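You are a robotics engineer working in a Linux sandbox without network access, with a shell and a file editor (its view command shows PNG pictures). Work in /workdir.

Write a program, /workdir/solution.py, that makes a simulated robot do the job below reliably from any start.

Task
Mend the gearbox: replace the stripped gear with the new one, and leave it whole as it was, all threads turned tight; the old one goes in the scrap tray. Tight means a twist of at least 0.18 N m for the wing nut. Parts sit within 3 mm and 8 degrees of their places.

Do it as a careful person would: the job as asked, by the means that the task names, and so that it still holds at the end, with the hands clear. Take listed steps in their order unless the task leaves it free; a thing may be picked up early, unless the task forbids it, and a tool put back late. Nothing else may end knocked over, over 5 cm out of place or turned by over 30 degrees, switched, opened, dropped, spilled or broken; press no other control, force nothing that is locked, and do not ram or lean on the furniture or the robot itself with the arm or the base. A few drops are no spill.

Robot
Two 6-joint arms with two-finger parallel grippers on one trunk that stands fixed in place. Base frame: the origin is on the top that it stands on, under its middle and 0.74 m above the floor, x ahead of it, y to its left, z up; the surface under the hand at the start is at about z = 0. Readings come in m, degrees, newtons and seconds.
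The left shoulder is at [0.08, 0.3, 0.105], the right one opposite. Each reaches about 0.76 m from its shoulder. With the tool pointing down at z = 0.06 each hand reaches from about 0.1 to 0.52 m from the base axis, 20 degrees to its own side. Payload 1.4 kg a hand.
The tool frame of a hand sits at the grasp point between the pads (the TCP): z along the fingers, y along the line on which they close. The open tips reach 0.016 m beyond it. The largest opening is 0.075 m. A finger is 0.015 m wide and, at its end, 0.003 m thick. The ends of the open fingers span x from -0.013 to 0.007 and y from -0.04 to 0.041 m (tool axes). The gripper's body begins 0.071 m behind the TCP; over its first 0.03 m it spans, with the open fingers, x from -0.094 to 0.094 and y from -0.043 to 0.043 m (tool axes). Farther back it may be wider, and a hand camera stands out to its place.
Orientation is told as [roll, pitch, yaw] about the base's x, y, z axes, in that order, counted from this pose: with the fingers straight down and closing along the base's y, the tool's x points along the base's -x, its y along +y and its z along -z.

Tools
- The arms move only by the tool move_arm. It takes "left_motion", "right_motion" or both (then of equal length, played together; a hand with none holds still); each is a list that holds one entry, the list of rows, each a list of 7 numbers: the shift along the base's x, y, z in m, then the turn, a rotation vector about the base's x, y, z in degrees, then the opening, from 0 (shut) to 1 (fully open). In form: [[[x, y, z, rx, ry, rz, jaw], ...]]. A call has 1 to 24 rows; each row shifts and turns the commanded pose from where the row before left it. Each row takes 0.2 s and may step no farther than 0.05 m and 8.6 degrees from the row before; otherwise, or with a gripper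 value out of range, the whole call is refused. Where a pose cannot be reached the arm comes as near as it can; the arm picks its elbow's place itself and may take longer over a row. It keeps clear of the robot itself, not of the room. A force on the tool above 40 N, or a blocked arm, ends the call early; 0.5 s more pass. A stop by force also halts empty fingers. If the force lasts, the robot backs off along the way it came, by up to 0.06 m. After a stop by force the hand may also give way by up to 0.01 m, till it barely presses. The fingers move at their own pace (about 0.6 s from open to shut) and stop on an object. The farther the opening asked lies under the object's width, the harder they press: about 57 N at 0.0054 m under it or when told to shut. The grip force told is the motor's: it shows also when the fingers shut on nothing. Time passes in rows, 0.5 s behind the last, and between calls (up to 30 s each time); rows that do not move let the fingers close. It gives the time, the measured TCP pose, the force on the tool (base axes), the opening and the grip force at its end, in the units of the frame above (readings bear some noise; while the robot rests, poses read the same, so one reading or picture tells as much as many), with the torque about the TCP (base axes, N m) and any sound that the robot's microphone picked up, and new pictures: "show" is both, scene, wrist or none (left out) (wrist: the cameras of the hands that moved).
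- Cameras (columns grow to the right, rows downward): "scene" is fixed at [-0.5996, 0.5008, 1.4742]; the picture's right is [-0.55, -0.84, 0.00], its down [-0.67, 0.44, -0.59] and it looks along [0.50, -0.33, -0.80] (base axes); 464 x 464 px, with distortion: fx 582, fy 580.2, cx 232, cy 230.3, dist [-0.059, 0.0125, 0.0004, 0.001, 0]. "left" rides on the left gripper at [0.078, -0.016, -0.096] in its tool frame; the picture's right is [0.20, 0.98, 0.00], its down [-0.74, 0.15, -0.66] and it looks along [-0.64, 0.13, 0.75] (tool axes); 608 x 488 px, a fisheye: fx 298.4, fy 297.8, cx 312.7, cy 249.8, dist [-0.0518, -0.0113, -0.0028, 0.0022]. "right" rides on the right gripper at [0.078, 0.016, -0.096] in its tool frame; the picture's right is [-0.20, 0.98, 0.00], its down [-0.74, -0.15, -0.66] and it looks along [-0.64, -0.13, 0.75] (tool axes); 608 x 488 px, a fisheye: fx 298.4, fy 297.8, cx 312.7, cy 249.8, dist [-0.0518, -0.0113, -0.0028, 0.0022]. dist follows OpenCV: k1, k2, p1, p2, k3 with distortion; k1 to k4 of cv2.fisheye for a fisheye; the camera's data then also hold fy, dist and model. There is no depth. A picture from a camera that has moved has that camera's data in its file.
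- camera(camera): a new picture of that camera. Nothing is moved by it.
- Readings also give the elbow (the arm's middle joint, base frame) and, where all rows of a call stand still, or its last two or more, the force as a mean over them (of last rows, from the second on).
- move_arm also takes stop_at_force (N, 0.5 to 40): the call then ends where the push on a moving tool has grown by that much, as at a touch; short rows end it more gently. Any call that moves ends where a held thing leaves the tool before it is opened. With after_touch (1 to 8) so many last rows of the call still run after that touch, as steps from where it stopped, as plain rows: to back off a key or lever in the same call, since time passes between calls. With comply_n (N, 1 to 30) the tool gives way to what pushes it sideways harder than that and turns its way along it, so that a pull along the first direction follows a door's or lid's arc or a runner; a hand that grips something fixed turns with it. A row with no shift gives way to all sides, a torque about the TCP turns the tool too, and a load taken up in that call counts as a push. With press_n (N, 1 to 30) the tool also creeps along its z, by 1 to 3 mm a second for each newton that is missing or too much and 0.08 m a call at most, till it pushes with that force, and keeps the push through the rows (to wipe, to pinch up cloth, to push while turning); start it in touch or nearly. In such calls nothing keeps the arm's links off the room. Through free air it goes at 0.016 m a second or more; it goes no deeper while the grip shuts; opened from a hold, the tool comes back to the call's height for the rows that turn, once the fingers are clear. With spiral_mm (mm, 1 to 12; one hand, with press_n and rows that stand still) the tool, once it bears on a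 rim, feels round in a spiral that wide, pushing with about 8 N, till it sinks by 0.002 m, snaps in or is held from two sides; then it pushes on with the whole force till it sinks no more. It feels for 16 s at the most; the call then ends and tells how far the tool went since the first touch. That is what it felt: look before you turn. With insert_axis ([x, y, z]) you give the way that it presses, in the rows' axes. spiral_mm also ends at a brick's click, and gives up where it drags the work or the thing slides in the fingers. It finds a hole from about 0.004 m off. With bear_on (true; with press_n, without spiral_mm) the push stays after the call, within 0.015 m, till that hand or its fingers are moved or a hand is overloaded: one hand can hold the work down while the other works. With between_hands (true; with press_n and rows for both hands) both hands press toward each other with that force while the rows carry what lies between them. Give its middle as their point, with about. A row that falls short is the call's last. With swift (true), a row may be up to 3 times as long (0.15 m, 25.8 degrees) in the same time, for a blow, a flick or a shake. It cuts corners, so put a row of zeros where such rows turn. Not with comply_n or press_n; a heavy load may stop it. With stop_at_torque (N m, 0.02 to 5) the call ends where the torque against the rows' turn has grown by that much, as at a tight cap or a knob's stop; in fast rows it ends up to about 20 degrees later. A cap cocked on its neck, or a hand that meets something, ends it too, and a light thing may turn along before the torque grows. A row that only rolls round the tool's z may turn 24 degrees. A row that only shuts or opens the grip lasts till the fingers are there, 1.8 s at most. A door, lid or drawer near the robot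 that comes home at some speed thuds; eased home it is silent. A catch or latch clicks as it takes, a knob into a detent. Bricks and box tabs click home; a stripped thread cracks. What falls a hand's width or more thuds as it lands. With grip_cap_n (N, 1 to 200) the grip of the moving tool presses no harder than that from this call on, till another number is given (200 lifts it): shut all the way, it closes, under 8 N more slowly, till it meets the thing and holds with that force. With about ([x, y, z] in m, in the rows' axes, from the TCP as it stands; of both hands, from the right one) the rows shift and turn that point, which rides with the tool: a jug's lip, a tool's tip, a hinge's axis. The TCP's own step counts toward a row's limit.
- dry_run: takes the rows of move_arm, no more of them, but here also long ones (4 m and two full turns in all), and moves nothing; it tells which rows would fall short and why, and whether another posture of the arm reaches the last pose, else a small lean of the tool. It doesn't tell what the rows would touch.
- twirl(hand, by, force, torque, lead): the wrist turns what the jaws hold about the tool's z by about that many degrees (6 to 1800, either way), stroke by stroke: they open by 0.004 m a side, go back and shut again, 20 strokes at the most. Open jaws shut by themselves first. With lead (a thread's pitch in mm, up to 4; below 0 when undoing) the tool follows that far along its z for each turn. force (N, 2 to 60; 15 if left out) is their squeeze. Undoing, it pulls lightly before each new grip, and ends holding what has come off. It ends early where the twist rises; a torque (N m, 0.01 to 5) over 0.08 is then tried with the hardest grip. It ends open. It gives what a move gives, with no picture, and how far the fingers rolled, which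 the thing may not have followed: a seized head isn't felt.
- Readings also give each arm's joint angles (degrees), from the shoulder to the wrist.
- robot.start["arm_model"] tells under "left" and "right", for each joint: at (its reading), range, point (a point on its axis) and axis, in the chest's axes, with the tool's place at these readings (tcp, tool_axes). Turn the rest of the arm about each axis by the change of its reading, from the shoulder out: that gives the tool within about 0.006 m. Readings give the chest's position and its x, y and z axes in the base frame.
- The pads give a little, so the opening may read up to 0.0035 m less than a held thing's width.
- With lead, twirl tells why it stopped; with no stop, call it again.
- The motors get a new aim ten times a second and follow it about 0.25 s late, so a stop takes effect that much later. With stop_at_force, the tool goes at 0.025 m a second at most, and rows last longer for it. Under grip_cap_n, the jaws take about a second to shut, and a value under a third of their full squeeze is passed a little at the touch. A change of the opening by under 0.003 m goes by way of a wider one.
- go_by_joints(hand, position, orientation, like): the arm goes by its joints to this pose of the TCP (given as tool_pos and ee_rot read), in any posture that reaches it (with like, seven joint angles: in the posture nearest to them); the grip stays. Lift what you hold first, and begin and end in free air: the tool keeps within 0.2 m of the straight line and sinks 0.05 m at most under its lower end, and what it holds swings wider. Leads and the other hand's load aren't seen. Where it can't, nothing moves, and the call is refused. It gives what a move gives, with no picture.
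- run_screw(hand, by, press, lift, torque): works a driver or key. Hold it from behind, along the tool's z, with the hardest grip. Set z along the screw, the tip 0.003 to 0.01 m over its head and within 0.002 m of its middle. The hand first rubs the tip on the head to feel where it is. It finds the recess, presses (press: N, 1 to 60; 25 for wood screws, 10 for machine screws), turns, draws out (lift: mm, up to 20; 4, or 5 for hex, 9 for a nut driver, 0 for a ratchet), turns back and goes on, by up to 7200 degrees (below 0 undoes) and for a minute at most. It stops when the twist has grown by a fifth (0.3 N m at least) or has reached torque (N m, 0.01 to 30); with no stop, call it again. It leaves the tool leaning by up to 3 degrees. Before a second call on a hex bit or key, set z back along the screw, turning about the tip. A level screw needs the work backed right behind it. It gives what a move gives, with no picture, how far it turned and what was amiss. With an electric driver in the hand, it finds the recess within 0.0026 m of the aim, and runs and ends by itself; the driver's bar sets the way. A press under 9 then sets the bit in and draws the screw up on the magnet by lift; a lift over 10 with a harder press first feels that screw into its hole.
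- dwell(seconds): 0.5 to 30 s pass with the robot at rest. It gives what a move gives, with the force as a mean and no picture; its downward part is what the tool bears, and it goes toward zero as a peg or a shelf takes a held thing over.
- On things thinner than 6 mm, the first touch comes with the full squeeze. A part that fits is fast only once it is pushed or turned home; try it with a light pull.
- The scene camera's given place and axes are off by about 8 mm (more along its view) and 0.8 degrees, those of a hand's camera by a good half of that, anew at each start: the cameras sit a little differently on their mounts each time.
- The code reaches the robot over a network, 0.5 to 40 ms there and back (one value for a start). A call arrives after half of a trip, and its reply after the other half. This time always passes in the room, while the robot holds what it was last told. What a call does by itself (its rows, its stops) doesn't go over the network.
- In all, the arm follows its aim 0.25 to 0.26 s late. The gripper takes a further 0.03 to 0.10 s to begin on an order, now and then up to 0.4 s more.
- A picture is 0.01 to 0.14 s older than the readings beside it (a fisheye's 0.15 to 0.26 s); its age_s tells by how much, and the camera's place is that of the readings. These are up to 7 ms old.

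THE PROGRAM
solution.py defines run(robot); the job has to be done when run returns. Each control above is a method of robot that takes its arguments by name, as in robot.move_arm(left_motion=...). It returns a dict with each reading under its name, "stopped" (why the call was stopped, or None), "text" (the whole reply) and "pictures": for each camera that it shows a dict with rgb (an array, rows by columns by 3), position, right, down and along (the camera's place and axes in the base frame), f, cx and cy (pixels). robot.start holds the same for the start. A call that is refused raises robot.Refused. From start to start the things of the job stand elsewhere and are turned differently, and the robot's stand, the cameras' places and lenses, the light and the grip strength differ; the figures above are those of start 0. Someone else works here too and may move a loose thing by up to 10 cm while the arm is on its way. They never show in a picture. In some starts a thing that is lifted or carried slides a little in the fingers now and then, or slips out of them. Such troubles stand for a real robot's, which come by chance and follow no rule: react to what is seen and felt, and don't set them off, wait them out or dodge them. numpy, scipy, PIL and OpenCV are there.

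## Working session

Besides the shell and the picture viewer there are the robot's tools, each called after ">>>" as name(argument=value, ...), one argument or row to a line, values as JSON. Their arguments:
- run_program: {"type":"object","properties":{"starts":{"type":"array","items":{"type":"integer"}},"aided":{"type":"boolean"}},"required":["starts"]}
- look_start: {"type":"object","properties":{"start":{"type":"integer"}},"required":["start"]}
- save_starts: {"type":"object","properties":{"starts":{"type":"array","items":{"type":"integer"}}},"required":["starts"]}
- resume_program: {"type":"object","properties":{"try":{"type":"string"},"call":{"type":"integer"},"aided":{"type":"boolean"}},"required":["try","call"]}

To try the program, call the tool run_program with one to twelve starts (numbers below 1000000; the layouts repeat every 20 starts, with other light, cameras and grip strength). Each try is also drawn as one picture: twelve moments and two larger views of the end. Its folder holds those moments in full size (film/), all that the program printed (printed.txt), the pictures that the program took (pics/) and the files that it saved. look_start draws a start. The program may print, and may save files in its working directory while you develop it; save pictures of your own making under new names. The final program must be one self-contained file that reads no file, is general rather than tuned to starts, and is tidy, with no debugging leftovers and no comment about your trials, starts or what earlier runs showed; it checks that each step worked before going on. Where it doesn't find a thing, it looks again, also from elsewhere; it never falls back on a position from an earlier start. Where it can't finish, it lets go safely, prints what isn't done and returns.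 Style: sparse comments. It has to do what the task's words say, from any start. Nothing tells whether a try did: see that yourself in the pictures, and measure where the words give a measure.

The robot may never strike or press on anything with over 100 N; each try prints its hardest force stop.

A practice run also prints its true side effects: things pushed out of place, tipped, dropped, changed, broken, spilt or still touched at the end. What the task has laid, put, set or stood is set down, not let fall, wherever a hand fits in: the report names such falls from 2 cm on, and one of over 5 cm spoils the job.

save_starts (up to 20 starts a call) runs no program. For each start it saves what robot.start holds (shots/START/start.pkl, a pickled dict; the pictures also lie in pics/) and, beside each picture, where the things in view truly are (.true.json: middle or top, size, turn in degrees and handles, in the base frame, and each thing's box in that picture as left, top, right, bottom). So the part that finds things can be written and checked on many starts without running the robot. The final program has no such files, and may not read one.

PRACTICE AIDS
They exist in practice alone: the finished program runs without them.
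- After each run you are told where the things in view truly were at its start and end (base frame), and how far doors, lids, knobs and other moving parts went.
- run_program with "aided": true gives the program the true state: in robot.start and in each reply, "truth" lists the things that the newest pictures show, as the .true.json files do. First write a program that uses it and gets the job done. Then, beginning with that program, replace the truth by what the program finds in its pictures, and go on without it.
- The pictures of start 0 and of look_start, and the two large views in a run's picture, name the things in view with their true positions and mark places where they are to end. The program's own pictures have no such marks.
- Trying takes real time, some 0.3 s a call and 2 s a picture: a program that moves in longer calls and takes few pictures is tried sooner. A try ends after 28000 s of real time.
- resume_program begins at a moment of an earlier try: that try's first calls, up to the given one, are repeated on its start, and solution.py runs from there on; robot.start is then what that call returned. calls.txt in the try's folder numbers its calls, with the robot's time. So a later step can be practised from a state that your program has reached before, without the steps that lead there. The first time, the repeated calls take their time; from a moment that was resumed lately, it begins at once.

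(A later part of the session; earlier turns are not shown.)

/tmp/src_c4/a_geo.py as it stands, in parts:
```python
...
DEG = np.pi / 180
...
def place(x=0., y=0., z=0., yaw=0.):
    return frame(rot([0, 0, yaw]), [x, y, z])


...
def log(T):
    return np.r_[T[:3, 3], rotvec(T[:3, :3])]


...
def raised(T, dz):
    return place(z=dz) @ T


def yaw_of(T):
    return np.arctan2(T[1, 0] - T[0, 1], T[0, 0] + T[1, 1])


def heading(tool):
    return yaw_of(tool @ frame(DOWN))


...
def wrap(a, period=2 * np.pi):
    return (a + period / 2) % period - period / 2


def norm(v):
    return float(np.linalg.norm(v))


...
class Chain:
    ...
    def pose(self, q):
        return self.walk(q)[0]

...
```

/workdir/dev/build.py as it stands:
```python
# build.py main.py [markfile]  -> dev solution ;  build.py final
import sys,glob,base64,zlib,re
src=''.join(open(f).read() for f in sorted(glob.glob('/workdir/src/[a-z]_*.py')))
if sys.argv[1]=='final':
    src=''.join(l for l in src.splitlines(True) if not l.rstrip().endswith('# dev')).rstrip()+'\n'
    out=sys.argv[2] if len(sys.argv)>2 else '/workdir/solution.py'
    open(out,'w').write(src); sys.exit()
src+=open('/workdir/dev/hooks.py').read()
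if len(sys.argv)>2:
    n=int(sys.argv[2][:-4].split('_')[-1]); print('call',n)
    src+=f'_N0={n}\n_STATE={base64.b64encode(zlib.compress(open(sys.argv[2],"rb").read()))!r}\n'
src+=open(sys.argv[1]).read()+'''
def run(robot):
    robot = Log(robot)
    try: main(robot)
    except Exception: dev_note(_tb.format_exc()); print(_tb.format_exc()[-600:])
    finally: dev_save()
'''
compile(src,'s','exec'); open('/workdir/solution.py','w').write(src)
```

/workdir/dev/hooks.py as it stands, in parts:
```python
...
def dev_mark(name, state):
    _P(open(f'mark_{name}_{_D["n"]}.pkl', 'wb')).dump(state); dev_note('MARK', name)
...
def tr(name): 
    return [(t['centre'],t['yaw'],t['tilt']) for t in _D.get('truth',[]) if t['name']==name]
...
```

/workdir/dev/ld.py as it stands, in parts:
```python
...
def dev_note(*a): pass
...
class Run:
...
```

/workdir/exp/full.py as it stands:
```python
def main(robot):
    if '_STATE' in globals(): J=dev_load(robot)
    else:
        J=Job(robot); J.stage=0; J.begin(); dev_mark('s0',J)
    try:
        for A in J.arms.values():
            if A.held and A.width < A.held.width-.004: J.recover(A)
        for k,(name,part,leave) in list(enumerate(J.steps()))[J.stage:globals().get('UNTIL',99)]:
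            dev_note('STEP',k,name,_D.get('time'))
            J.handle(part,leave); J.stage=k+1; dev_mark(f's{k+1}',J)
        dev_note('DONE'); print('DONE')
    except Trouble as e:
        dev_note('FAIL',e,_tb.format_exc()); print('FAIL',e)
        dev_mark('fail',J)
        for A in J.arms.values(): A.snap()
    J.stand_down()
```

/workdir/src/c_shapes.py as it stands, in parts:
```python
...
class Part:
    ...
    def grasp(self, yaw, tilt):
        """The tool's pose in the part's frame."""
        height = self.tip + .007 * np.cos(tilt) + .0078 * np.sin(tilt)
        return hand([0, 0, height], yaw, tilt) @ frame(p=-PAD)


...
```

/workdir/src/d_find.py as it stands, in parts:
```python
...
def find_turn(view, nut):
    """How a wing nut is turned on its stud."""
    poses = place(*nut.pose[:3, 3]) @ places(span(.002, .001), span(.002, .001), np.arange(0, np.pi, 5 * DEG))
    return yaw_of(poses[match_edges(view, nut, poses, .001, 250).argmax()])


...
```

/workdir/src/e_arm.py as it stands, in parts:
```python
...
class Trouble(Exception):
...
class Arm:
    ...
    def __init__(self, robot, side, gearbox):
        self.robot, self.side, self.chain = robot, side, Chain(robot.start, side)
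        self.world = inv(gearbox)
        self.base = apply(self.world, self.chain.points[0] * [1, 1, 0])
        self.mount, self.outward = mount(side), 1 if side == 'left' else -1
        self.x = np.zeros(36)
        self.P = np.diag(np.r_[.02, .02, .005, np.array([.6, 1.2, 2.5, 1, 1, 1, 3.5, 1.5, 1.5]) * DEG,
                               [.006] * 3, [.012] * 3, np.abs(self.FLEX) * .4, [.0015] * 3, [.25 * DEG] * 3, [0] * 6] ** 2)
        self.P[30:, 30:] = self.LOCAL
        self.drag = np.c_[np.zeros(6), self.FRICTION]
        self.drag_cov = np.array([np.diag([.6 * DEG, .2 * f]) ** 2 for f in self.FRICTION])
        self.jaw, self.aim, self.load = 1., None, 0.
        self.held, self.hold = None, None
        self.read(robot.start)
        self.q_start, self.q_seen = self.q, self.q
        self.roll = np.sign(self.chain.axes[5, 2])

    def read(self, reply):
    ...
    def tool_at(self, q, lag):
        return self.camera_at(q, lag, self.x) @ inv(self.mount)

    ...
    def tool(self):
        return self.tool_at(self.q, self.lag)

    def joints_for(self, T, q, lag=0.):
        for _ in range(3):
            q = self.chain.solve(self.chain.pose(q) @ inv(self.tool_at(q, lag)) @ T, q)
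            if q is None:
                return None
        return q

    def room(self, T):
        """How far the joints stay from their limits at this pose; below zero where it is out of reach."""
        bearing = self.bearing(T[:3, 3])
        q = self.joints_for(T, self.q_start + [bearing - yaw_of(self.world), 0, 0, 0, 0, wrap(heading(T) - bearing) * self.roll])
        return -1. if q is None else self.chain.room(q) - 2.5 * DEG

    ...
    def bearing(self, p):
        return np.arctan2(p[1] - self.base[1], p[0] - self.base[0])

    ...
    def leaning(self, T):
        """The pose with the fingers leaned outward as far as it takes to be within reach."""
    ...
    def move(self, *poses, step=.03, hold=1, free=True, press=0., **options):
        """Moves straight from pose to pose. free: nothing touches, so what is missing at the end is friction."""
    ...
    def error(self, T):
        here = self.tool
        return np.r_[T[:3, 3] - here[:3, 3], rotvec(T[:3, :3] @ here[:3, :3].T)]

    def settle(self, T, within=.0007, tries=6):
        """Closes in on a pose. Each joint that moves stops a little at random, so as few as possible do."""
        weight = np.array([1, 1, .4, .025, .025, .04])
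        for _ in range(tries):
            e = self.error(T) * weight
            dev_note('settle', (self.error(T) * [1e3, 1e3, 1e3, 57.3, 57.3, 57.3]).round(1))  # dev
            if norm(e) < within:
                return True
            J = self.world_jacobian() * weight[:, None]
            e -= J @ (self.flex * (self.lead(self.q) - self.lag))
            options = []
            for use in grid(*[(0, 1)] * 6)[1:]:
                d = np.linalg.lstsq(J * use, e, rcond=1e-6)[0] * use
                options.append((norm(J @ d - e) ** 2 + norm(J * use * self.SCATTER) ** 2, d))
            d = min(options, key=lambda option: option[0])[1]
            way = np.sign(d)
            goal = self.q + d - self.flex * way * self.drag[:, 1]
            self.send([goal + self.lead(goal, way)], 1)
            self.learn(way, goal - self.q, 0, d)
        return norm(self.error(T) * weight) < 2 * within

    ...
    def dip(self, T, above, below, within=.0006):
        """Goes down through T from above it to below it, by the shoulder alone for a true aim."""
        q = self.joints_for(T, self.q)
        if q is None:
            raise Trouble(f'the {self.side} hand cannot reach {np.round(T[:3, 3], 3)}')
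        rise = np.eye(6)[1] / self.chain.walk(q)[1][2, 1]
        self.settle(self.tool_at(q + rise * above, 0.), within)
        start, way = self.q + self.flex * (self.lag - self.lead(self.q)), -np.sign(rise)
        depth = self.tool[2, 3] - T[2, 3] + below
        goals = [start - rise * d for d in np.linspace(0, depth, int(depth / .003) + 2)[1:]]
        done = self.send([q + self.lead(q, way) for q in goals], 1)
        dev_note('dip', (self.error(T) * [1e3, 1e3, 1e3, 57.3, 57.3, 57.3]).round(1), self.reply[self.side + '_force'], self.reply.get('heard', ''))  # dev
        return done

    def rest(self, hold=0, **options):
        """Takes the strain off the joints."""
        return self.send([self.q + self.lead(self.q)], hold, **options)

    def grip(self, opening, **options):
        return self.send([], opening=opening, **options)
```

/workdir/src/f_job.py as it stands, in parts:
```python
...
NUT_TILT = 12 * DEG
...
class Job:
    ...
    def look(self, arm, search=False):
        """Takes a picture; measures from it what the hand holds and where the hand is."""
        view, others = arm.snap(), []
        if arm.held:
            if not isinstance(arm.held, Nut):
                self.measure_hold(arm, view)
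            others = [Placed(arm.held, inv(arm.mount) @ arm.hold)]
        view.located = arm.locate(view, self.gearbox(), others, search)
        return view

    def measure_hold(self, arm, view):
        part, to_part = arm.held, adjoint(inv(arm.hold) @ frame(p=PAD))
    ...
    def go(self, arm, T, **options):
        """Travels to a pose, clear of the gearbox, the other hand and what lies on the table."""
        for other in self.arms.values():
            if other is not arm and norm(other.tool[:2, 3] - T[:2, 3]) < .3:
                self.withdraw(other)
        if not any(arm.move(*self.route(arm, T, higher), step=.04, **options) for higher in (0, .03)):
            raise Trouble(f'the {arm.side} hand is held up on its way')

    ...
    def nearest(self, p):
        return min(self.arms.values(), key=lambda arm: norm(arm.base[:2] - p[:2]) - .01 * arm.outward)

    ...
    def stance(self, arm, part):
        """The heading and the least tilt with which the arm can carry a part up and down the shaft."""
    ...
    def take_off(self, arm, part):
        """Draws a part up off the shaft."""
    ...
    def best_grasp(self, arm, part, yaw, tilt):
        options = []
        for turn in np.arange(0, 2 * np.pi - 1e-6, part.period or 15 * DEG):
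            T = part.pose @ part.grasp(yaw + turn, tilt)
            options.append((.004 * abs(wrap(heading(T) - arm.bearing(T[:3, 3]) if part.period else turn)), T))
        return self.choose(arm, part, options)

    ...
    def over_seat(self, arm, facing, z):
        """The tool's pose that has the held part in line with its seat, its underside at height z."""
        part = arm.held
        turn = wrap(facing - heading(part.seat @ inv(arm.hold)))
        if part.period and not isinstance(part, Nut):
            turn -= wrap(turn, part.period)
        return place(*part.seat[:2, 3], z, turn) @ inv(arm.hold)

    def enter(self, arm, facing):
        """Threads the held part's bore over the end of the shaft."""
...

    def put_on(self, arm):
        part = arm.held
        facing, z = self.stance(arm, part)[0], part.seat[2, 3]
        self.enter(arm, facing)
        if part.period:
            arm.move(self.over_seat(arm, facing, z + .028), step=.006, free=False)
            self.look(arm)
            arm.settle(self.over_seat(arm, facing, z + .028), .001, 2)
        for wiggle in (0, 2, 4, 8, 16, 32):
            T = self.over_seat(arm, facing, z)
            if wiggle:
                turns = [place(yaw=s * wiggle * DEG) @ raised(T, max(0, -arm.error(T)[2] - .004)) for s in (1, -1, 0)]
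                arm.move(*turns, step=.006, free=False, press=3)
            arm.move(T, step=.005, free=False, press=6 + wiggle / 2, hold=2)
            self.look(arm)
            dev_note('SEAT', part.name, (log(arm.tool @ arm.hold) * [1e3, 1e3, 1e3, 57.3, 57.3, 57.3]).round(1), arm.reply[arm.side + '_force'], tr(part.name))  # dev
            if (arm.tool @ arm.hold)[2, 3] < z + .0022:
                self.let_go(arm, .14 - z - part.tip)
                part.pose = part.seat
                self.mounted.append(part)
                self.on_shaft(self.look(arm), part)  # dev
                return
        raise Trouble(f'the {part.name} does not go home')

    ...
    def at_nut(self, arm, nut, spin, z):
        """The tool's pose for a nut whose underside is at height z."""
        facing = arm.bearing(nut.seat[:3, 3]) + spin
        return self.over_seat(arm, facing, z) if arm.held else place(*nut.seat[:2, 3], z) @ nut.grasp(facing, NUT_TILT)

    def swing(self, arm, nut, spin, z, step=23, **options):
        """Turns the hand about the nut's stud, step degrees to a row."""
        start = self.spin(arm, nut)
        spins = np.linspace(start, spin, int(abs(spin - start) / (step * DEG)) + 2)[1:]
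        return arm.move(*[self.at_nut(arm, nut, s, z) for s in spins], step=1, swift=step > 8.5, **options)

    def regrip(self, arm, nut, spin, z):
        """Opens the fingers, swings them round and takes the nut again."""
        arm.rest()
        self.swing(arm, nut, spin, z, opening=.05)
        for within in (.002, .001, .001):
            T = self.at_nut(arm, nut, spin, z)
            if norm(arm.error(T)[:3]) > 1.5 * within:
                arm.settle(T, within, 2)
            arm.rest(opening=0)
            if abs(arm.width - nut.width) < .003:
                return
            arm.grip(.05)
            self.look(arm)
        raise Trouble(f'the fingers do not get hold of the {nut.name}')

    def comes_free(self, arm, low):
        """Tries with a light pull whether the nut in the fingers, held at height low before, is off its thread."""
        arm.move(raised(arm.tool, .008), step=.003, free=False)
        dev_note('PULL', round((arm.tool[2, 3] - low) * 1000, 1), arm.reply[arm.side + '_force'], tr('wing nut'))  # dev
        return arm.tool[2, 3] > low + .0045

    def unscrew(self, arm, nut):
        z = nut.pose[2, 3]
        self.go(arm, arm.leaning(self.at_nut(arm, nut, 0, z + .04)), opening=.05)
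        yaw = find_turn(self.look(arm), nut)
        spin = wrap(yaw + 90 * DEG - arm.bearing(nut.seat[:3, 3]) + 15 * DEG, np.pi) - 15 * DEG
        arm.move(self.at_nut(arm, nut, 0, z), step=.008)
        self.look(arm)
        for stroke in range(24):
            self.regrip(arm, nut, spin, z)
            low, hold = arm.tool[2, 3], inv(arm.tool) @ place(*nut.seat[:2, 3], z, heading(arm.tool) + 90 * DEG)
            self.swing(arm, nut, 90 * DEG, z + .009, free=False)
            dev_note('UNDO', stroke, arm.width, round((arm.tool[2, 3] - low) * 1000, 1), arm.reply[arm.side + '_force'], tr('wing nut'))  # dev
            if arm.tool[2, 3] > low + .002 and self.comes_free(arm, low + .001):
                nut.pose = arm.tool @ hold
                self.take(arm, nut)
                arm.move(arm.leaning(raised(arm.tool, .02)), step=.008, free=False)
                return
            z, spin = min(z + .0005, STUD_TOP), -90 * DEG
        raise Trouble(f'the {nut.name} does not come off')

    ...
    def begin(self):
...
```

View /tmp/m.png

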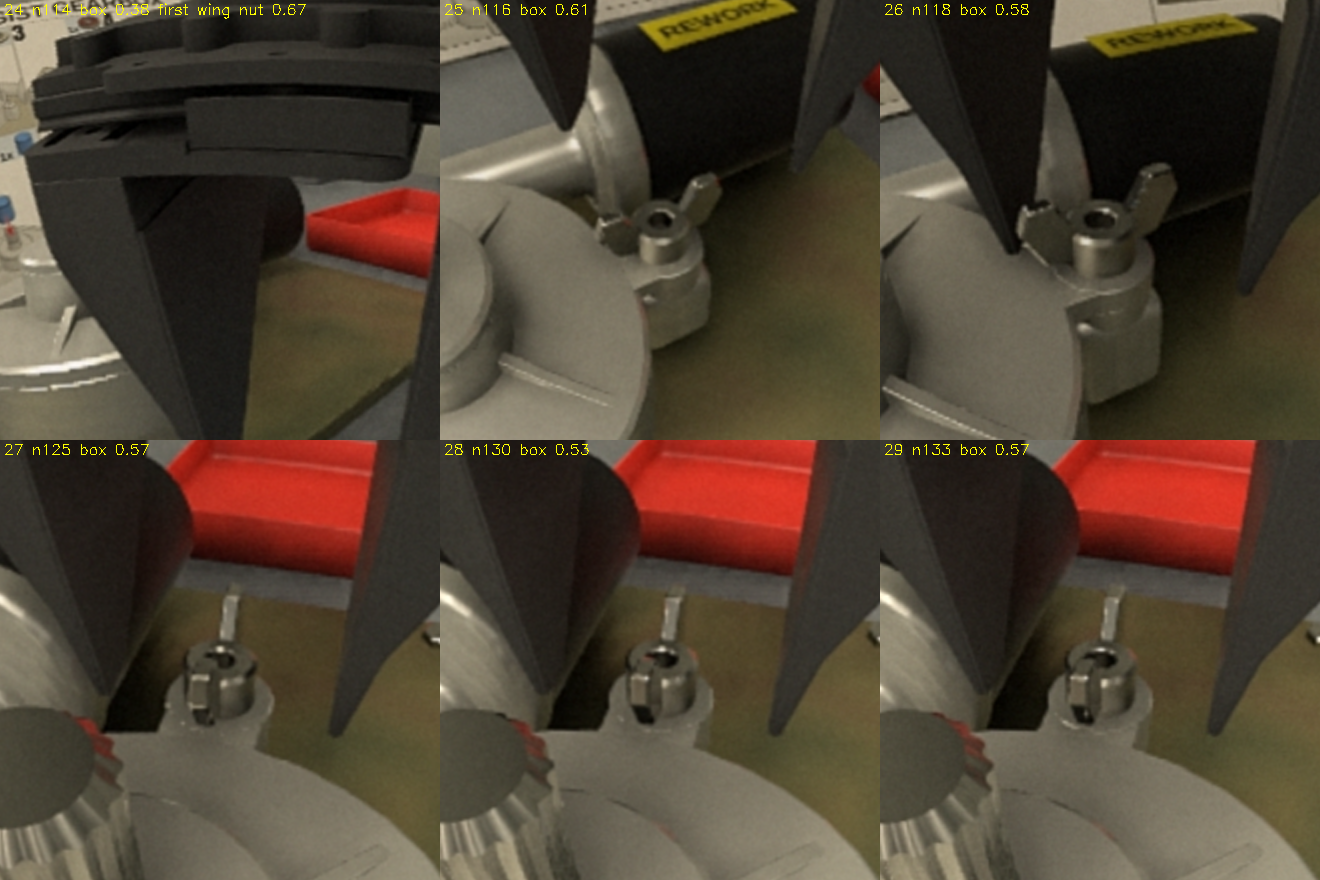

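```bash
cd /workdir; cat >> dev/ld.py <<'E'
def mark(f):
    if 'Job' not in globals(): exec(compile(open('/workdir/src/f_job.py').read(),'f_job','exec'),globals())
    class U(pickle.Unpickler):
        def persistent_load(s,k): return None if k=='robot' else globals()[k]
    return U(open(glob.glob('/workdir/runs/'+f)[0],'rb')).load()
E
python - <<'E'
exec(open('/workdir/dev/ld.py').read())
for f in ('021_start20/mark_fail*','021_start38/mark_fail*'):
    J=mark(f); A=J.arms['left']; T=raised(A.tool,.05)
    print(np.degrees(A.q), A.tool[:3,3], heading(A.tool)/DEG, A.bearing(T[:3,3])/DEG, A.room(T)/DEG, np.degrees(A.q_start))
    b=A.bearing(T[:3,3]); q0=A.q_start + [b - yaw_of(A.world), 0, 0, 0, 0, wrap(heading(T) - b) * A.roll]
    q=A.joints_for(T,q0); print(np.degrees(q0), None if q is None else np.degrees(q))
    q=A.joints_for(T,A.q); print(None if q is None else np.degrees(q))
    print([(p.name,p.pose[:3,3].round(3)) for p in J.loose])
E
```

```text
[-90.2074  11.5138 114.7521  48.202   93.0442  -0.6054] [-0.2506  0.5276  0.022 ] 90.84323923963518 91.0402110870697 -99.05096654986801 [ 0.61   24.7528 76.1788 79.3602 89.299   0.71  ]
[90.8643 24.7528 76.1788 79.3602 89.299   0.513 ] [269.551    8.1675 106.8228  59.6194  93.0385  -0.4412]
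[-89.9861   8.1698 106.8304  59.6166  93.0453  -0.444 ]
[('new gear', array([-0.04 ,  0.27 ,  0.001])), ('cap', array([0.003, 0.163, 0.001])), ('first wing nut', array([-0.122,  0.036, -0.001])), ('second wing nut', array([-0.119, -0.14 ,  0.   ])), ('cover', array([-0.068,  0.462,  0.002]))]
[-91.1811 -15.9777 118.4201  78.8277  92.7614  -2.5757] [-0.2191  0.3649  0.1229] 91.20604798567358 92.07162461439317 -77.11653544152475 [ 0.5842 24.7825 74.699  80.7044 89.4985  0.7918]
[92.6332 24.7825 74.699  80.7044 89.4985 -0.0738] [  90.1415  -78.4365   99.2288  162.6165   89.1603 -182.5463]
[-90.8952 -14.7589 106.1789  90.1022  92.791   -2.1708]
[('cap', array([-0.122,  0.023,  0.001])), ('first wing nut', array([-0.213,  0.504,  0.001])), ('second wing nut', array([-0.213,  0.365, -0.001])), ('stripped gear', array([ 0.039, -0.324,  0.003]))]
```

```bash
cd /workdir; python - <<'E'
exec(open('/workdir/dev/ld.py').read())
for run in ('021_start24','021_start38','017_start8'):
    R=Run(run)
    print(run,[(i,r['heard']) for i,(n,kw,r) in enumerate(R.log) if r.get('heard')])
E
sed -i 's/self.q_start + \[bearing - yaw_of(self.world), 0, 0, 0, 0, wrap(heading(T) - bearing) \* self.roll\])/self.q_start + self.senses * [bearing - yaw_of(self.world), 0, 0, 0, 0, wrap(heading(T) - bearing)])/; s/self.roll = np.sign(self.chain.axes\[5, 2\])/self.senses = np.sign(self.chain.axes[:, 2])/' src/e_arm.py; grep -n "roll\|senses" src/*.py
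cat > exp/e15.py <<'E'
def main(robot):
    J=Job(robot); J.begin(); A=J.nearest([0,0]); part=J.cap
    J.take_off(A,part); dev_mark('capoff',J)
    facing=J.stance(A,part)[0]; J.enter(A,facing); z=part.seat[2,3]
    for press in (6,10,14,18,22,26,30):
        A.move(J.over_seat(A,facing,z),step=.005,free=False,press=press,hold=2); r=A.reply; J.look(A)
        dev_note('PUSH',press,(log(A.tool@A.hold)*[1e3,1e3,1e3,57.3,57.3,57.3]).round(1),r[A.side+'_force'],r.get('heard'),r['stopped'],tr('spline cap'))
    for pull in (0,-3,-6,-9,-12,-16,-20):
        A.move(J.over_seat(A,facing,z),step=.005,free=False,press=pull,hold=1); r=A.reply; J.look(A)
        dev_note('PULL',pull,(log(A.tool@A.hold)*[1e3,1e3,1e3,57.3,57.3,57.3]).round(1),r[A.side+'_force'],r.get('heard'),r['stopped'],tr('spline cap'))
        if r.get('heard'): break
E
python dev/build.py exp/e15.py
```

```text
021_start24 [(43, 'pop')]
021_start38 [(42, 'pop')]
017_start8 [(40, 'pop')]
src/b_see.py:68:    return [segment(a, b, step, sense) for a, b in zip(corners, np.roll(corners, -1, 0))]
src/c_shapes.py:74:        for a, b in zip(rim, np.roll(rim, -1, 0)):
src/e_arm.py:39:        self.senses = np.sign(self.chain.axes[:, 2])
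src/e_arm.py:81:        q = self.joints_for(T, self.q_start + self.senses * [bearing - yaw_of(self.world), 0, 0, 0, 0, wrap(heading(T) - bearing)])
```

>>> run_program(
  starts=[45,43],
  aided=true,
)

```text
start 45: the program ran to its end; ended at 82 s after 79 calls; force stops 0; side effects: sd cap is still touched; picture: runs/022_start45/film.png
truly, at the start (base frame, m): new gear middle [0.248, 0.303, 0.018], turned -165.0 degrees; gearbox cover middle [0.26, 0.1, 0.072], turned -90.0 degrees; wing nut middle [0.26, 0.027, 0.073], turned -90.0 degrees; spline cap middle [0.26, 0.1, 0.108], turned -90.0 degrees; scrap tray top [0.27, -0.22, 0.004], turned -90.0 degrees; scrap tray middle [0.27, -0.22, 0.015], turned -90.0 degrees; leaflet middle [0.57, 0.202, 0.133], turned -85.0 degrees; parts bin middle [0.615, -0.43, 0.063], turned -88.0 degrees
truly, at the end (base frame, m): new gear middle [0.248, 0.303, 0.018], turned -165.0 degrees; gearbox cover middle [0.26, 0.1, 0.072], turned -90.0 degrees; wing nut middle [0.26, 0.173, 0.073], turned -90.0 degrees; wing nut middle [0.26, 0.027, 0.073], turned -90.0 degrees; spline cap middle [0.26, 0.101, 0.119], turned -90.0 degrees; scrap tray top [0.27, -0.22, 0.004], turned -90.0 degrees; scrap tray middle [0.27, -0.22, 0.015], turned -90.0 degrees; leaflet middle [0.57, 0.202, 0.133], turned -85.0 degrees; parts bin middle [0.615, -0.43, 0.063], turned -88.0 degrees

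start 43: the program ran to its end; ended at 84 s after 79 calls; force stops 0; side effects: sd cap is still touched; picture: runs/022_start43/film.png
truly, at the start (base frame, m): new gear middle [0.197, 0.381, 0.018], turned 158.0 degrees; gearbox cover middle [0.36, 0.1, 0.072], turned -90.0 degrees; wing nut middle [0.36, 0.173, 0.073], turned -90.0 degrees; wing nut middle [0.36, 0.027, 0.073], turned -90.0 degrees; spline cap middle [0.36, 0.1, 0.108], turned -90.0 degrees; scrap tray top [0.37, -0.22, 0.004], turned -90.0 degrees; scrap tray middle [0.37, -0.22, 0.015], turned -90.0 degrees; parts bin middle [0.715, -0.43, 0.063], turned -88.0 degrees; leaflet middle [0.668, -0.025, 0.133], turned -94.0 degrees
truly, at the end (base frame, m): new gear middle [0.197, 0.381, 0.018], turned 158.0 degrees; gearbox cover middle [0.36, 0.1, 0.072], turned -90.0 degrees; wing nut middle [0.36, 0.173, 0.073], turned -90.0 degrees; wing nut middle [0.36, 0.027, 0.073], turned -90.0 degrees; spline cap middle [0.359, 0.1, 0.121], turned -90.0 degrees; scrap tray top [0.37, -0.22, 0.004], turned -90.0 degrees; scrap tray middle [0.37, -0.22, 0.015], turned -90.0 degrees; leaflet middle [0.668, -0.025, 0.133], turned -94.0 degrees
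```

```bash
cd /workdir; grep -h "PUSH\|PULL\|real" runs/022_start4*/dev.txt | cut -c1-170
```

```text
57 PUSH 6 [-0.3  0.1 94.  -0.1  0.2 -0.6] [3.1, -1.1, 9.4] None None [([0.36, 0.1, 0.109], -90.0, 0)]
59 PUSH 10 [-0.4 -0.1 93.  -0.2  0.1 -0.7] [1.5, -1.5, 12.9] snap None [([0.36, 0.1, 0.108], -90.0, 0)]
61 PUSH 14 [-0.1  0.1 92.8 -0.3  0.2 -0.6] [-2.5, 1.0, 16.5] None None [([0.36, 0.1, 0.108], -90.0, 0)]
63 PUSH 18 [-0.1 -0.4 92.7 -0.3  0.1 -0.8] [-2.8, 1.6, 18.9] None None [([0.36, 0.1, 0.108], -90.0, 0)]
65 PUSH 22 [ 0.1  0.1 92.3 -0.2  0.2 -0.7] [-4.2, 1.8, 20.2] None None [([0.36, 0.1, 0.108], -90.0, 0)]
67 PUSH 26 [-1.2 -0.6 90.5 -0.1  0.4 -0.9] [-2.1, 0.6, 27.6] None None [([0.36, 0.1, 0.108], -91.0, 0)]
69 PUSH 30 [ 0.2 -0.3 91.8 -0.2  0.2 -0.8] [-6.4, 2.8, 24.9] None None [([0.36, 0.1, 0.108], -91.0, 0)]
71 PULL 0 [ 0.  -0.  92.6 -0.2 -0.1 -0.9] [4.5, -2.1, 1.2] None None [([0.36, 0.1, 0.108], -91.0, 0)]
73 PULL -3 [-0.2 -0.  92.7 -0.2 -0.1 -1. ] [-3.4, 1.7, -4.9] None None [([0.36, 0.1, 0.108], -91.0, 0)]
75 PULL -6 [-0.2  0.2 92.7 -0.1  0.1 -0.8] [-5.5, 3.5, -9.4] None None [([0.36, 0.1, 0.108], -90.0, 0)]
77 PULL -9 [ 0.1  0.1 92.4 -0.1  0.1 -0.7] [1.3, -0.6, -7.8] None None [([0.36, 0.1, 0.108], -90.0, 0)]
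79 PULL -12 [ -0.3   0.1 106.2  -1.   -1.3  -0.8] [0.1, -1.2, -2.8] pop None [([0.359, 0.1, 0.121], -90.0, 2)]
79 real 148 sim 84.1
57 PUSH 6 [ 0.2  0.2 93.5 -0.7 -0.2  0.4] [2.2, -2.6, 10.0] None None [([0.26, 0.1, 0.108], -90.0, 1)]
59 PUSH 10 [-1.1 -1.4 93.4 -0.5 -0.1  0.2] [-2.1, 3.7, 10.3] snap None [([0.26, 0.1, 0.108], -90.0, 0)]
61 PUSH 14 [-0.4 -0.3 92.8 -0.3  0.   0.6] [-2.6, 1.4, 16.9] None None [([0.26, 0.1, 0.108], -90.0, 0)]
63 PUSH 18 [-0.5 -0.7 92.6 -0.3  0.1  0.6] [-1.1, 1.6, 22.0] None None [([0.26, 0.1, 0.108], -90.0, 0)]
65 PUSH 22 [-0.1 -0.3 92.4 -0.2  0.2  0.7] [-1.6, 0.6, 26.9] None None [([0.26, 0.1, 0.108], -90.0, 0)]
67 PUSH 26 [-2.  -0.3 90.5 -0.   0.5  0.4] [-0.9, 0.6, 30.1] None None [([0.26, 0.1, 0.108], -90.0, 0)]
69 PUSH 30 [ 0.  -0.4 90.   0.1  0.6  0.4] [-4.7, 1.9, 28.9] None None [([0.26, 0.1, 0.108], -90.0, 0)]
71 PULL 0 [-0.   0.  92.6 -0.4  0.2  0.2] [5.1, -4.9, 3.7] None None [([0.26, 0.1, 0.108], -90.0, 0)]
73 PULL -3 [-0.1 -0.1 92.6 -0.2  0.1  0.4] [2.2, -0.9, 0.7] None None [([0.26, 0.1, 0.108], -90.0, 0)]
75 PULL -6 [-0.2  0.  92.5 -0.2  0.2  0.5] [4.5, -2.3, -3.3] None None [([0.26, 0.1, 0.108], -90.0, 0)]
77 PULL -9 [-0.   0.  92.4 -0.2  0.2  0.5] [3.2, -3.0, -6.9] None None [([0.26, 0.1, 0.108], -90.0, 0)]
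79 PULL -12 [ -0.1   0.4 103.8  -1.3  -1.1   0.5] [1.0, 0.3, -3.8] pop None [([0.26, 0.101, 0.119], -90.0, 2)]
79 real 152 sim 82.3
```

```bash
cd /workdir; python - <<'E'
p='/workdir/src/e_arm.py'; s=open(p).read()
s=s.replace("def settle(self, T, within=.0007, tries=6):","def settle(self, T, within=.0007, tries=6, height=.8):")
s=s.replace("weight = np.array([1, 1, .4, .025, .025, .04])","weight = np.array([1, 1, height, .025, .025, .04])")
s=s.replace("self.settle(self.tool_at(q + rise * above, 0.), within)","self.settle(self.tool_at(q + rise * above, 0.), within, height=.4)")
open(p,'w').write(s)
p='/workdir/src/f_job.py'; s=open(p).read()
s=s.replace("options.append((.004 * abs(wrap(heading(T) - arm.bearing(T[:3, 3]) if part.period else turn)), T))",
 "options.append((.004 * abs(wrap(heading(T) - arm.bearing(T[:3, 3]))) if part.period else .04 * abs(wrap(turn)), T))")
s=s.replace('''            if (arm.tool @ arm.hold)[2, 3] < z + .0022:
''','''            if (arm.tool @ arm.hold)[2, 3] < z + .0022 if part is not self.cap else self.snap_home(arm, T, 14 + wiggle / 2):
''')
s=s.replace('''    def put_on(self, arm):
''','''    def snap_home(self, arm, T, press):
        """Pushes the cap onto its catch and tries it with a light pull."""
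        for force in (press, -3):
            arm.move(T, step=.005, free=False, press=force, hold=2)
        self.look(arm)
        dev_note('SNAP', (log(arm.tool @ arm.hold) * [1e3, 1e3, 1e3, 57.3, 57.3, 57.3]).round(1), arm.reply[arm.side + '_force'], tr('spline cap'))  # dev
        return (arm.tool @ arm.hold)[2, 3] < self.cap.seat[2, 3] + .002

    def put_on(self, arm):
''')
s=s.replace('''        return self.over_seat(arm, facing, z) if arm.held else place(*nut.seat[:2, 3], z) @ nut.grasp(facing, NUT_TILT)
''','''        if arm.held:
            return self.over_seat(arm, facing, z)
        return place(*nut.seat[:2, 3], max(z, nut.seat[2, 3] + .0015)) @ nut.grasp(facing, NUT_TILT)

    def along_wings(self, arm, nut, middle):
        """The spin, within a quarter turn of middle, that has the wings between the pads."""
        return wrap(find_turn(self.look(arm), nut) + 90 * DEG - arm.bearing(nut.seat[:3, 3]) - middle, np.pi) + middle
''')
a=s.index('    def regrip'); b=s.index('    def comes_free')
s=s[:a]+'''    def regrip(self, arm, nut, spin, z):
        """Opens the fingers, swings them round and takes the nut again."""
        nut.pose = place(*nut.seat[:2, 3], z)
        arm.rest()
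        for within in (.002, .001, .001, .001, .001):
            self.swing(arm, nut, spin, z, opening=.05)
            T = self.at_nut(arm, nut, spin, z)
            if norm(arm.error(T)[:3]) > 1.5 * within:
                arm.settle(T, within, 3)
            arm.rest(opening=0)
            if abs(arm.width - nut.width) < .003:
                return
            dev_note('MISS', arm.width, (arm.error(T)[:3] * 1e3).round(1))  # dev
            z += .0015 * np.sign(arm.width - nut.width)
            arm.grip(.05)
            spin = self.along_wings(arm, nut, np.clip(spin, -15 * DEG, 15 * DEG))
        raise Trouble(f'the fingers do not get hold of the {nut.name}')

'''+s[b:]
s=s.replace('''        self.go(arm, arm.leaning(self.at_nut(arm, nut, 0, z + .04)), opening=.05)
        yaw = find_turn(self.look(arm), nut)
        spin = wrap(yaw + 90 * DEG - arm.bearing(nut.seat[:3, 3]) + 15 * DEG, np.pi) - 15 * DEG
        arm.move(self.at_nut(arm, nut, 0, z), step=.008)
''','''        self.go(arm, arm.leaning(self.at_nut(arm, nut, 0, z + .04)), opening=.06)
        spin = self.along_wings(arm, nut, -15 * DEG)
        arm.move(self.at_nut(arm, nut, 0, z + .006), step=.008)
''')
open(p,'w').write(s)
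E
grep -n "spin = self.along" src/f_job.py; python dev/build.py exp/full.py
```

```text
439:            spin = self.along_wings(arm, nut, np.clip(spin, -15 * DEG, 15 * DEG))
451:        spin = self.along_wings(arm, nut, -15 * DEG)
```

>>> run_program(
  starts=[60,63,78,66,67,69,71,74],
  aided=true,
)

```text
start 60: the program ran to its end; ended at 904 s after 565 calls; force stops 0; side effects: none; picture: runs/023_start60/film.png
truly, at the start (base frame, m): new gear middle [0.27, 0.321, 0.018], turned 151.0 degrees; gearbox cover middle [0.31, 0.05, 0.072], turned -90.0 degrees; wing nut middle [0.31, 0.123, 0.073], turned -90.0 degrees; wing nut middle [0.31, -0.023, 0.073], turned -90.0 degrees; spline cap middle [0.31, 0.05, 0.108], turned -90.0 degrees; scrap tray top [0.32, -0.27, 0.004], turned -90.0 degrees; scrap tray middle [0.32, -0.27, 0.015], turned -90.0 degrees; leaflet middle [0.599, 0.079, 0.133], turned -70.0 degrees; parts bin middle [0.665, -0.48, 0.063], turned -88.0 degrees
truly, at the end (base frame, m): gearbox cover middle [0.311, 0.051, 0.072], turned -90.0 degrees; wing nut middle [0.31, 0.123, 0.073], turned -155.0 degrees; wing nut middle [0.31, -0.023, 0.073], turned -78.0 degrees; spline cap middle [0.31, 0.05, 0.108], turned -89.0 degrees; stripped gear middle [0.332, -0.272, 0.022], turned -137.0 degrees; scrap tray top [0.32, -0.27, 0.004], turned -90.0 degrees; scrap tray middle [0.32, -0.27, 0.015], turned -90.0 degrees; parts bin middle [0.665, -0.48, 0.063], turned -88.0 degrees
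DONE

start 63: the program ran to its end; ended at 951 s after 580 calls; force stops 0; side effects: none; picture: runs/023_start63/film.png
truly, at the start (base frame, m): new gear middle [0.197, 0.381, 0.018], turned 158.0 degrees; gearbox cover middle [0.36, 0.1, 0.072], turned -90.0 degrees; wing nut middle [0.36, 0.173, 0.073], turned -90.0 degrees; wing nut middle [0.36, 0.027, 0.073], turned -90.0 degrees; spline cap middle [0.36, 0.1, 0.108], turned -90.0 degrees; scrap tray top [0.37, -0.22, 0.004], turned -90.0 degrees; scrap tray middle [0.37, -0.22, 0.015], turned -90.0 degrees; parts bin middle [0.715, -0.43, 0.063], turned -88.0 degrees; leaflet middle [0.668, -0.025, 0.133], turned -94.0 degrees
truly, at the end (base frame, m): gearbox cover middle [0.36, 0.101, 0.072], turned -90.0 degrees; wing nut middle [0.36, 0.173, 0.073], turned -146.0 degrees; wing nut middle [0.36, 0.027, 0.073], turned 160.0 degrees; spline cap middle [0.36, 0.1, 0.108], turned -90.0 degrees; stripped gear middle [0.386, -0.219, 0.022], turned -129.0 degrees; scrap tray top [0.37, -0.22, 0.004], turned -90.0 degrees; scrap tray middle [0.37, -0.22, 0.015], turned -90.0 degrees
DONE

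start 78: the program ran to its end; ended at 954 s after 572 calls; force stops 0; side effects: none; picture: runs/023_start78/film.png
truly, at the start (base frame, m): new gear middle [0.231, 0.348, 0.018], turned 31.0 degrees; gearbox cover middle [0.26, 0.1, 0.072], turned -90.0 degrees; wing nut middle [0.26, 0.173, 0.073], turned -90.0 degrees; wing nut middle [0.26, 0.027, 0.073], turned -90.0 degrees; spline cap middle [0.26, 0.1, 0.108], turned -90.0 degrees; scrap tray top [0.27, -0.22, 0.004], turned -90.0 degrees; scrap tray middle [0.27, -0.22, 0.015], turned -90.0 degrees; parts bin middle [0.615, -0.43, 0.063], turned -88.0 degrees; leaflet middle [0.557, 0.041, 0.133], turned -87.0 degrees
truly, at the end (base frame, m): gearbox cover middle [0.26, 0.101, 0.072], turned -90.0 degrees; wing nut middle [0.26, 0.173, 0.073], turned -171.0 degrees; wing nut middle [0.26, 0.027, 0.073], turned -180.0 degrees; spline cap middle [0.26, 0.1, 0.108], turned -90.0 degrees; stripped gear middle [0.284, -0.223, 0.022], turned -137.0 degrees; scrap tray top [0.27, -0.22, 0.004], turned -90.0 degrees; scrap tray middle [0.27, -0.22, 0.015], turned -90.0 degrees; parts bin middle [0.615, -0.43, 0.063], turned -88.0 degrees; leaflet middle [0.557, 0.041, 0.133], turned -87.0 degrees
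DONE

start 66: the program ran to its end; ended at 913 s after 543 calls; force stops 0; side effects: none; picture: runs/023_start66/film.png
truly, at the start (base frame, m): new gear middle [0.265, 0.279, 0.018], turned -6.0 degrees; gearbox cover middle [0.26, 0.0, 0.072], turned -90.0 degrees; wing nut middle [0.26, 0.073, 0.073], turned -90.0 degrees; wing nut middle [0.26, -0.073, 0.073], turned -90.0 degrees; spline cap middle [0.26, 0.0, 0.108], turned -90.0 degrees; scrap tray top [0.27, -0.32, 0.004], turned -90.0 degrees; scrap tray middle [0.27, -0.32, 0.015], turned -90.0 degrees; leaflet middle [0.554, -0.058, 0.133], turned -87.0 degrees; parts bin middle [0.615, -0.53, 0.063], turned -88.0 degrees
truly, at the end (base frame, m): gearbox cover middle [0.261, 0.0, 0.072], turned -90.0 degrees; wing nut middle [0.26, 0.073, 0.073], turned -172.0 degrees; wing nut middle [0.26, -0.073, 0.073], turned -80.0 degrees; spline cap middle [0.26, 0.0, 0.108], turned -91.0 degrees; stripped gear middle [0.278, -0.326, 0.022], turned -156.0 degrees; scrap tray top [0.27, -0.32, 0.004], turned -90.0 degrees; scrap tray middle [0.27, -0.32, 0.015], turned -90.0 degrees; parts bin middle [0.615, -0.53, 0.063], turned -88.0 degrees; leaflet middle [0.554, -0.058, 0.133], turned -87.0 degrees
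DONE

start 67: the program ran to its end; ended at 899 s after 563 calls; force stops 0; side effects: none; picture: runs/023_start67/film.png
truly, at the start (base frame, m): new gear middle [0.305, 0.205, 0.018], turned -171.0 degrees; gearbox cover middle [0.31, 0.0, 0.072], turned -90.0 degrees; wing nut middle [0.31, 0.073, 0.073], turned -90.0 degrees; wing nut middle [0.31, -0.073, 0.073], turned -90.0 degrees; spline cap middle [0.31, 0.0, 0.108], turned -90.0 degrees; scrap tray top [0.32, -0.32, 0.004], turned -90.0 degrees; scrap tray middle [0.32, -0.32, 0.015], turned -90.0 degrees; leaflet middle [0.596, -0.135, 0.133], turned -83.0 degrees; parts bin middle [0.665, -0.53, 0.063], turned -88.0 degrees
truly, at the end (base frame, m): gearbox cover middle [0.31, 0.001, 0.072], turned -90.0 degrees; wing nut middle [0.31, 0.073, 0.073], turned -160.0 degrees; wing nut middle [0.31, -0.073, 0.073], turned -86.0 degrees; spline cap middle [0.31, 0.0, 0.108], turned -93.0 degrees; stripped gear middle [0.329, -0.327, 0.022], turned -146.0 degrees; scrap tray top [0.32, -0.32, 0.004], turned -90.0 degrees; scrap tray middle [0.32, -0.32, 0.015], turned -90.0 degrees; leaflet middle [0.596, -0.135, 0.133], turned -83.0 degrees; parts bin middle [0.665, -0.53, 0.063], turned -88.0 degrees
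DONE

start 69: the program ran to its end; ended at 895 s after 548 calls; force stops 0; side effects: none; picture: runs/023_start69/film.png
truly, at the start (base frame, m): new gear middle [0.263, 0.416, 0.018], turned 9.0 degrees; gearbox cover middle [0.36, 0.1, 0.072], turned -90.0 degrees; wing nut middle [0.36, 0.173, 0.073], turned -90.0 degrees; wing nut middle [0.36, 0.027, 0.073], turned -90.0 degrees; spline cap middle [0.36, 0.1, 0.108], turned -90.0 degrees; scrap tray top [0.37, -0.22, 0.004], turned -90.0 degrees; scrap tray middle [0.37, -0.22, 0.015], turned -90.0 degrees; parts bin middle [0.715, -0.43, 0.063], turned -88.0 degrees; leaflet middle [0.659, -0.029, 0.133], turned -79.0 degrees
truly, at the end (base frame, m): gearbox cover middle [0.359, 0.101, 0.072], turned -90.0 degrees; wing nut middle [0.36, 0.173, 0.073], turned -146.0 degrees; wing nut middle [0.36, 0.027, 0.073], turned -172.0 degrees; spline cap middle [0.36, 0.1, 0.108], turned -89.0 degrees; stripped gear middle [0.386, -0.221, 0.022], turned -131.0 degrees; scrap tray top [0.37, -0.22, 0.004], turned -90.0 degrees; scrap tray middle [0.37, -0.22, 0.015], turned -90.0 degrees
DONE

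start 71: the program ran to its end; ended at 937 s after 564 calls; force stops 0; side effects: none; picture: runs/023_start71/film.png
truly, at the start (base frame, m): new gear middle [0.313, 0.246, 0.018], turned 108.0 degrees; gearbox cover middle [0.31, -0.05, 0.072], turned -90.0 degrees; wing nut middle [0.31, 0.023, 0.073], turned -90.0 degrees; wing nut middle [0.31, -0.123, 0.073], turned -90.0 degrees; spline cap middle [0.31, -0.05, 0.108], turned -90.0 degrees; scrap tray top [0.32, -0.37, 0.004], turned -90.0 degrees; scrap tray middle [0.32, -0.37, 0.015], turned -90.0 degrees; leaflet middle [0.605, -0.002, 0.133], turned -80.0 degrees; parts bin middle [0.665, -0.58, 0.063], turned -88.0 degrees
truly, at the end (base frame, m): gearbox cover middle [0.311, -0.051, 0.072], turned -90.0 degrees; wing nut middle [0.31, 0.023, 0.073], turned -167.0 degrees; wing nut middle [0.31, -0.123, 0.073], turned -89.0 degrees; spline cap middle [0.31, -0.05, 0.108], turned -91.0 degrees; stripped gear middle [0.326, -0.375, 0.022], turned -153.0 degrees; scrap tray top [0.32, -0.37, 0.004], turned -90.0 degrees; scrap tray middle [0.32, -0.37, 0.015], turned -90.0 degrees
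DONE

start 74: the program ran to its end; ended at 986 s after 582 calls; force stops 0; side effects: none; picture: runs/023_start74/film.png
truly, at the start (base frame, m): new gear middle [0.271, 0.335, 0.018], turned -62.0 degrees; gearbox cover middle [0.26, 0.1, 0.072], turned -90.0 degrees; wing nut middle [0.26, 0.173, 0.073], turned -90.0 degrees; wing nut middle [0.26, 0.027, 0.073], turned -90.0 degrees; spline cap middle [0.26, 0.1, 0.108], turned -90.0 degrees; scrap tray top [0.27, -0.22, 0.004], turned -90.0 degrees; scrap tray middle [0.27, -0.22, 0.015], turned -90.0 degrees; parts bin middle [0.615, -0.43, 0.063], turned -88.0 degrees; leaflet middle [0.598, 0.065, 0.133], turned -81.0 degrees
truly, at the end (base frame, m): gearbox cover middle [0.261, 0.1, 0.072], turned -90.0 degrees; wing nut middle [0.26, 0.173, 0.073], turned -154.0 degrees; wing nut middle [0.26, 0.027, 0.073], turned 179.0 degrees; spline cap middle [0.26, 0.1, 0.108], turned -89.0 degrees; stripped gear middle [0.283, -0.218, 0.022], turned -132.0 degrees; scrap tray top [0.27, -0.22, 0.004], turned -90.0 degrees; scrap tray middle [0.27, -0.22, 0.015], turned -90.0 degrees; parts bin middle [0.615, -0.43, 0.063], turned -88.0 degrees
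DONE
```

```bash
cd /workdir; cat > dev/sm.sh <<'E'
#!/bin/bash
for d in /workdir/runs/$1_*; do echo "== $(basename $d) $(tail -1 $d/dev.txt)"; grep "FAIL\|LOST\|MISS\|SNAP\|SHORT" $d/dev.txt | grep -v "torque against\|twist" | sed 's/time_s.*stop/stop/' | cut -c1-${W:-170}; done
E
chmod +x dev/sm.sh; dev/sm.sh 023
```

```text
== 023_start60 565 real 1322 sim 903.7
511 SHORT stopped in row 24 (left hand): the torque grew by the amount asked; the commanded pose is now the measured one
557 SNAP [-0.6 -0.5 92.   2.1  2.1 -0.2] [1.5, -3.2, -5.5] [([0.31, 0.05, 0.108], -89.0, 1)]
== 023_start63 580 real 1451 sim 951.3
443 SHORT stopped in row 6 (left hand): the torque grew by the amount asked; the commanded pose is now the measured one
524 SHORT stopped in row 23 (left hand): the torque grew by the amount asked; the commanded pose is now the measured one
572 SNAP [ 0.3 -1.2 92.8 -0.  -0.2  0.1] [-2.3, 0.0, -4.5] [([0.36, 0.1, 0.108], -90.0, 0)]
== 023_start66 543 real 1282 sim 912.7
535 SNAP [-0.4  0.3 92.1  0.1 -0.1 -1.3] [-2.6, -2.2, -4.2] [([0.26, 0.0, 0.108], -91.0, 0)]
== 023_start67 563 real 1345 sim 899.0
555 SNAP [ 0.2 -1.1 92.7 -0.2  0.2  0.6] [-5.9, 4.4, -6.5] [([0.31, 0.0, 0.108], -92.0, 0)]
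== 023_start69 548 real 1258 sim 894.6
403 SHORT stopped in row 24 (left hand): the torque grew by the amount asked; the commanded pose is now the measured one
540 SNAP [ 0.6 -0.4 93.  -0.2  0.   0.4] [-3.0, 2.0, -2.2] [([0.36, 0.1, 0.108], -89.0, 0)]
== 023_start71 564 real 1387 sim 936.5
515 SHORT stopped in row 24 (left hand): the torque grew by the amount asked; the commanded pose is now the measured one
556 SNAP [ 0.   0.9 91.7 -1.1  1.2 -0.3] [-3.4, -1.7, -4.6] [([0.31, -0.05, 0.108], -90.0, 2)]
== 023_start74 582 real 1424 sim 985.5
448 SHORT stopped in row 24 (left hand): the torque grew by the amount asked; the commanded pose is now the measured one
535 SHORT stopped in row 24 (left hand): the torque grew by the amount asked; the commanded pose is now the measured one
574 SNAP [-0.2 -1.  91.5 -0.1  0.2  0.9] [-3.9, 2.8, -5.2] [([0.26, 0.1, 0.108], -89.0, 1)]
== 023_start78 572 real 1368 sim 953.7
511 SHORT stopped in row 24 (left hand): the torque grew by the amount asked; the commanded pose is now the measured one
521 MISS 0.0061 [19.8  8.8  6.9]
564 SNAP [-0.4 -1.1 92.4 -0.2 -0.1  0.2] [-2.6, 0.5, -6.0] [([0.26, 0.1, 0.108], -90.0, 0)]
```

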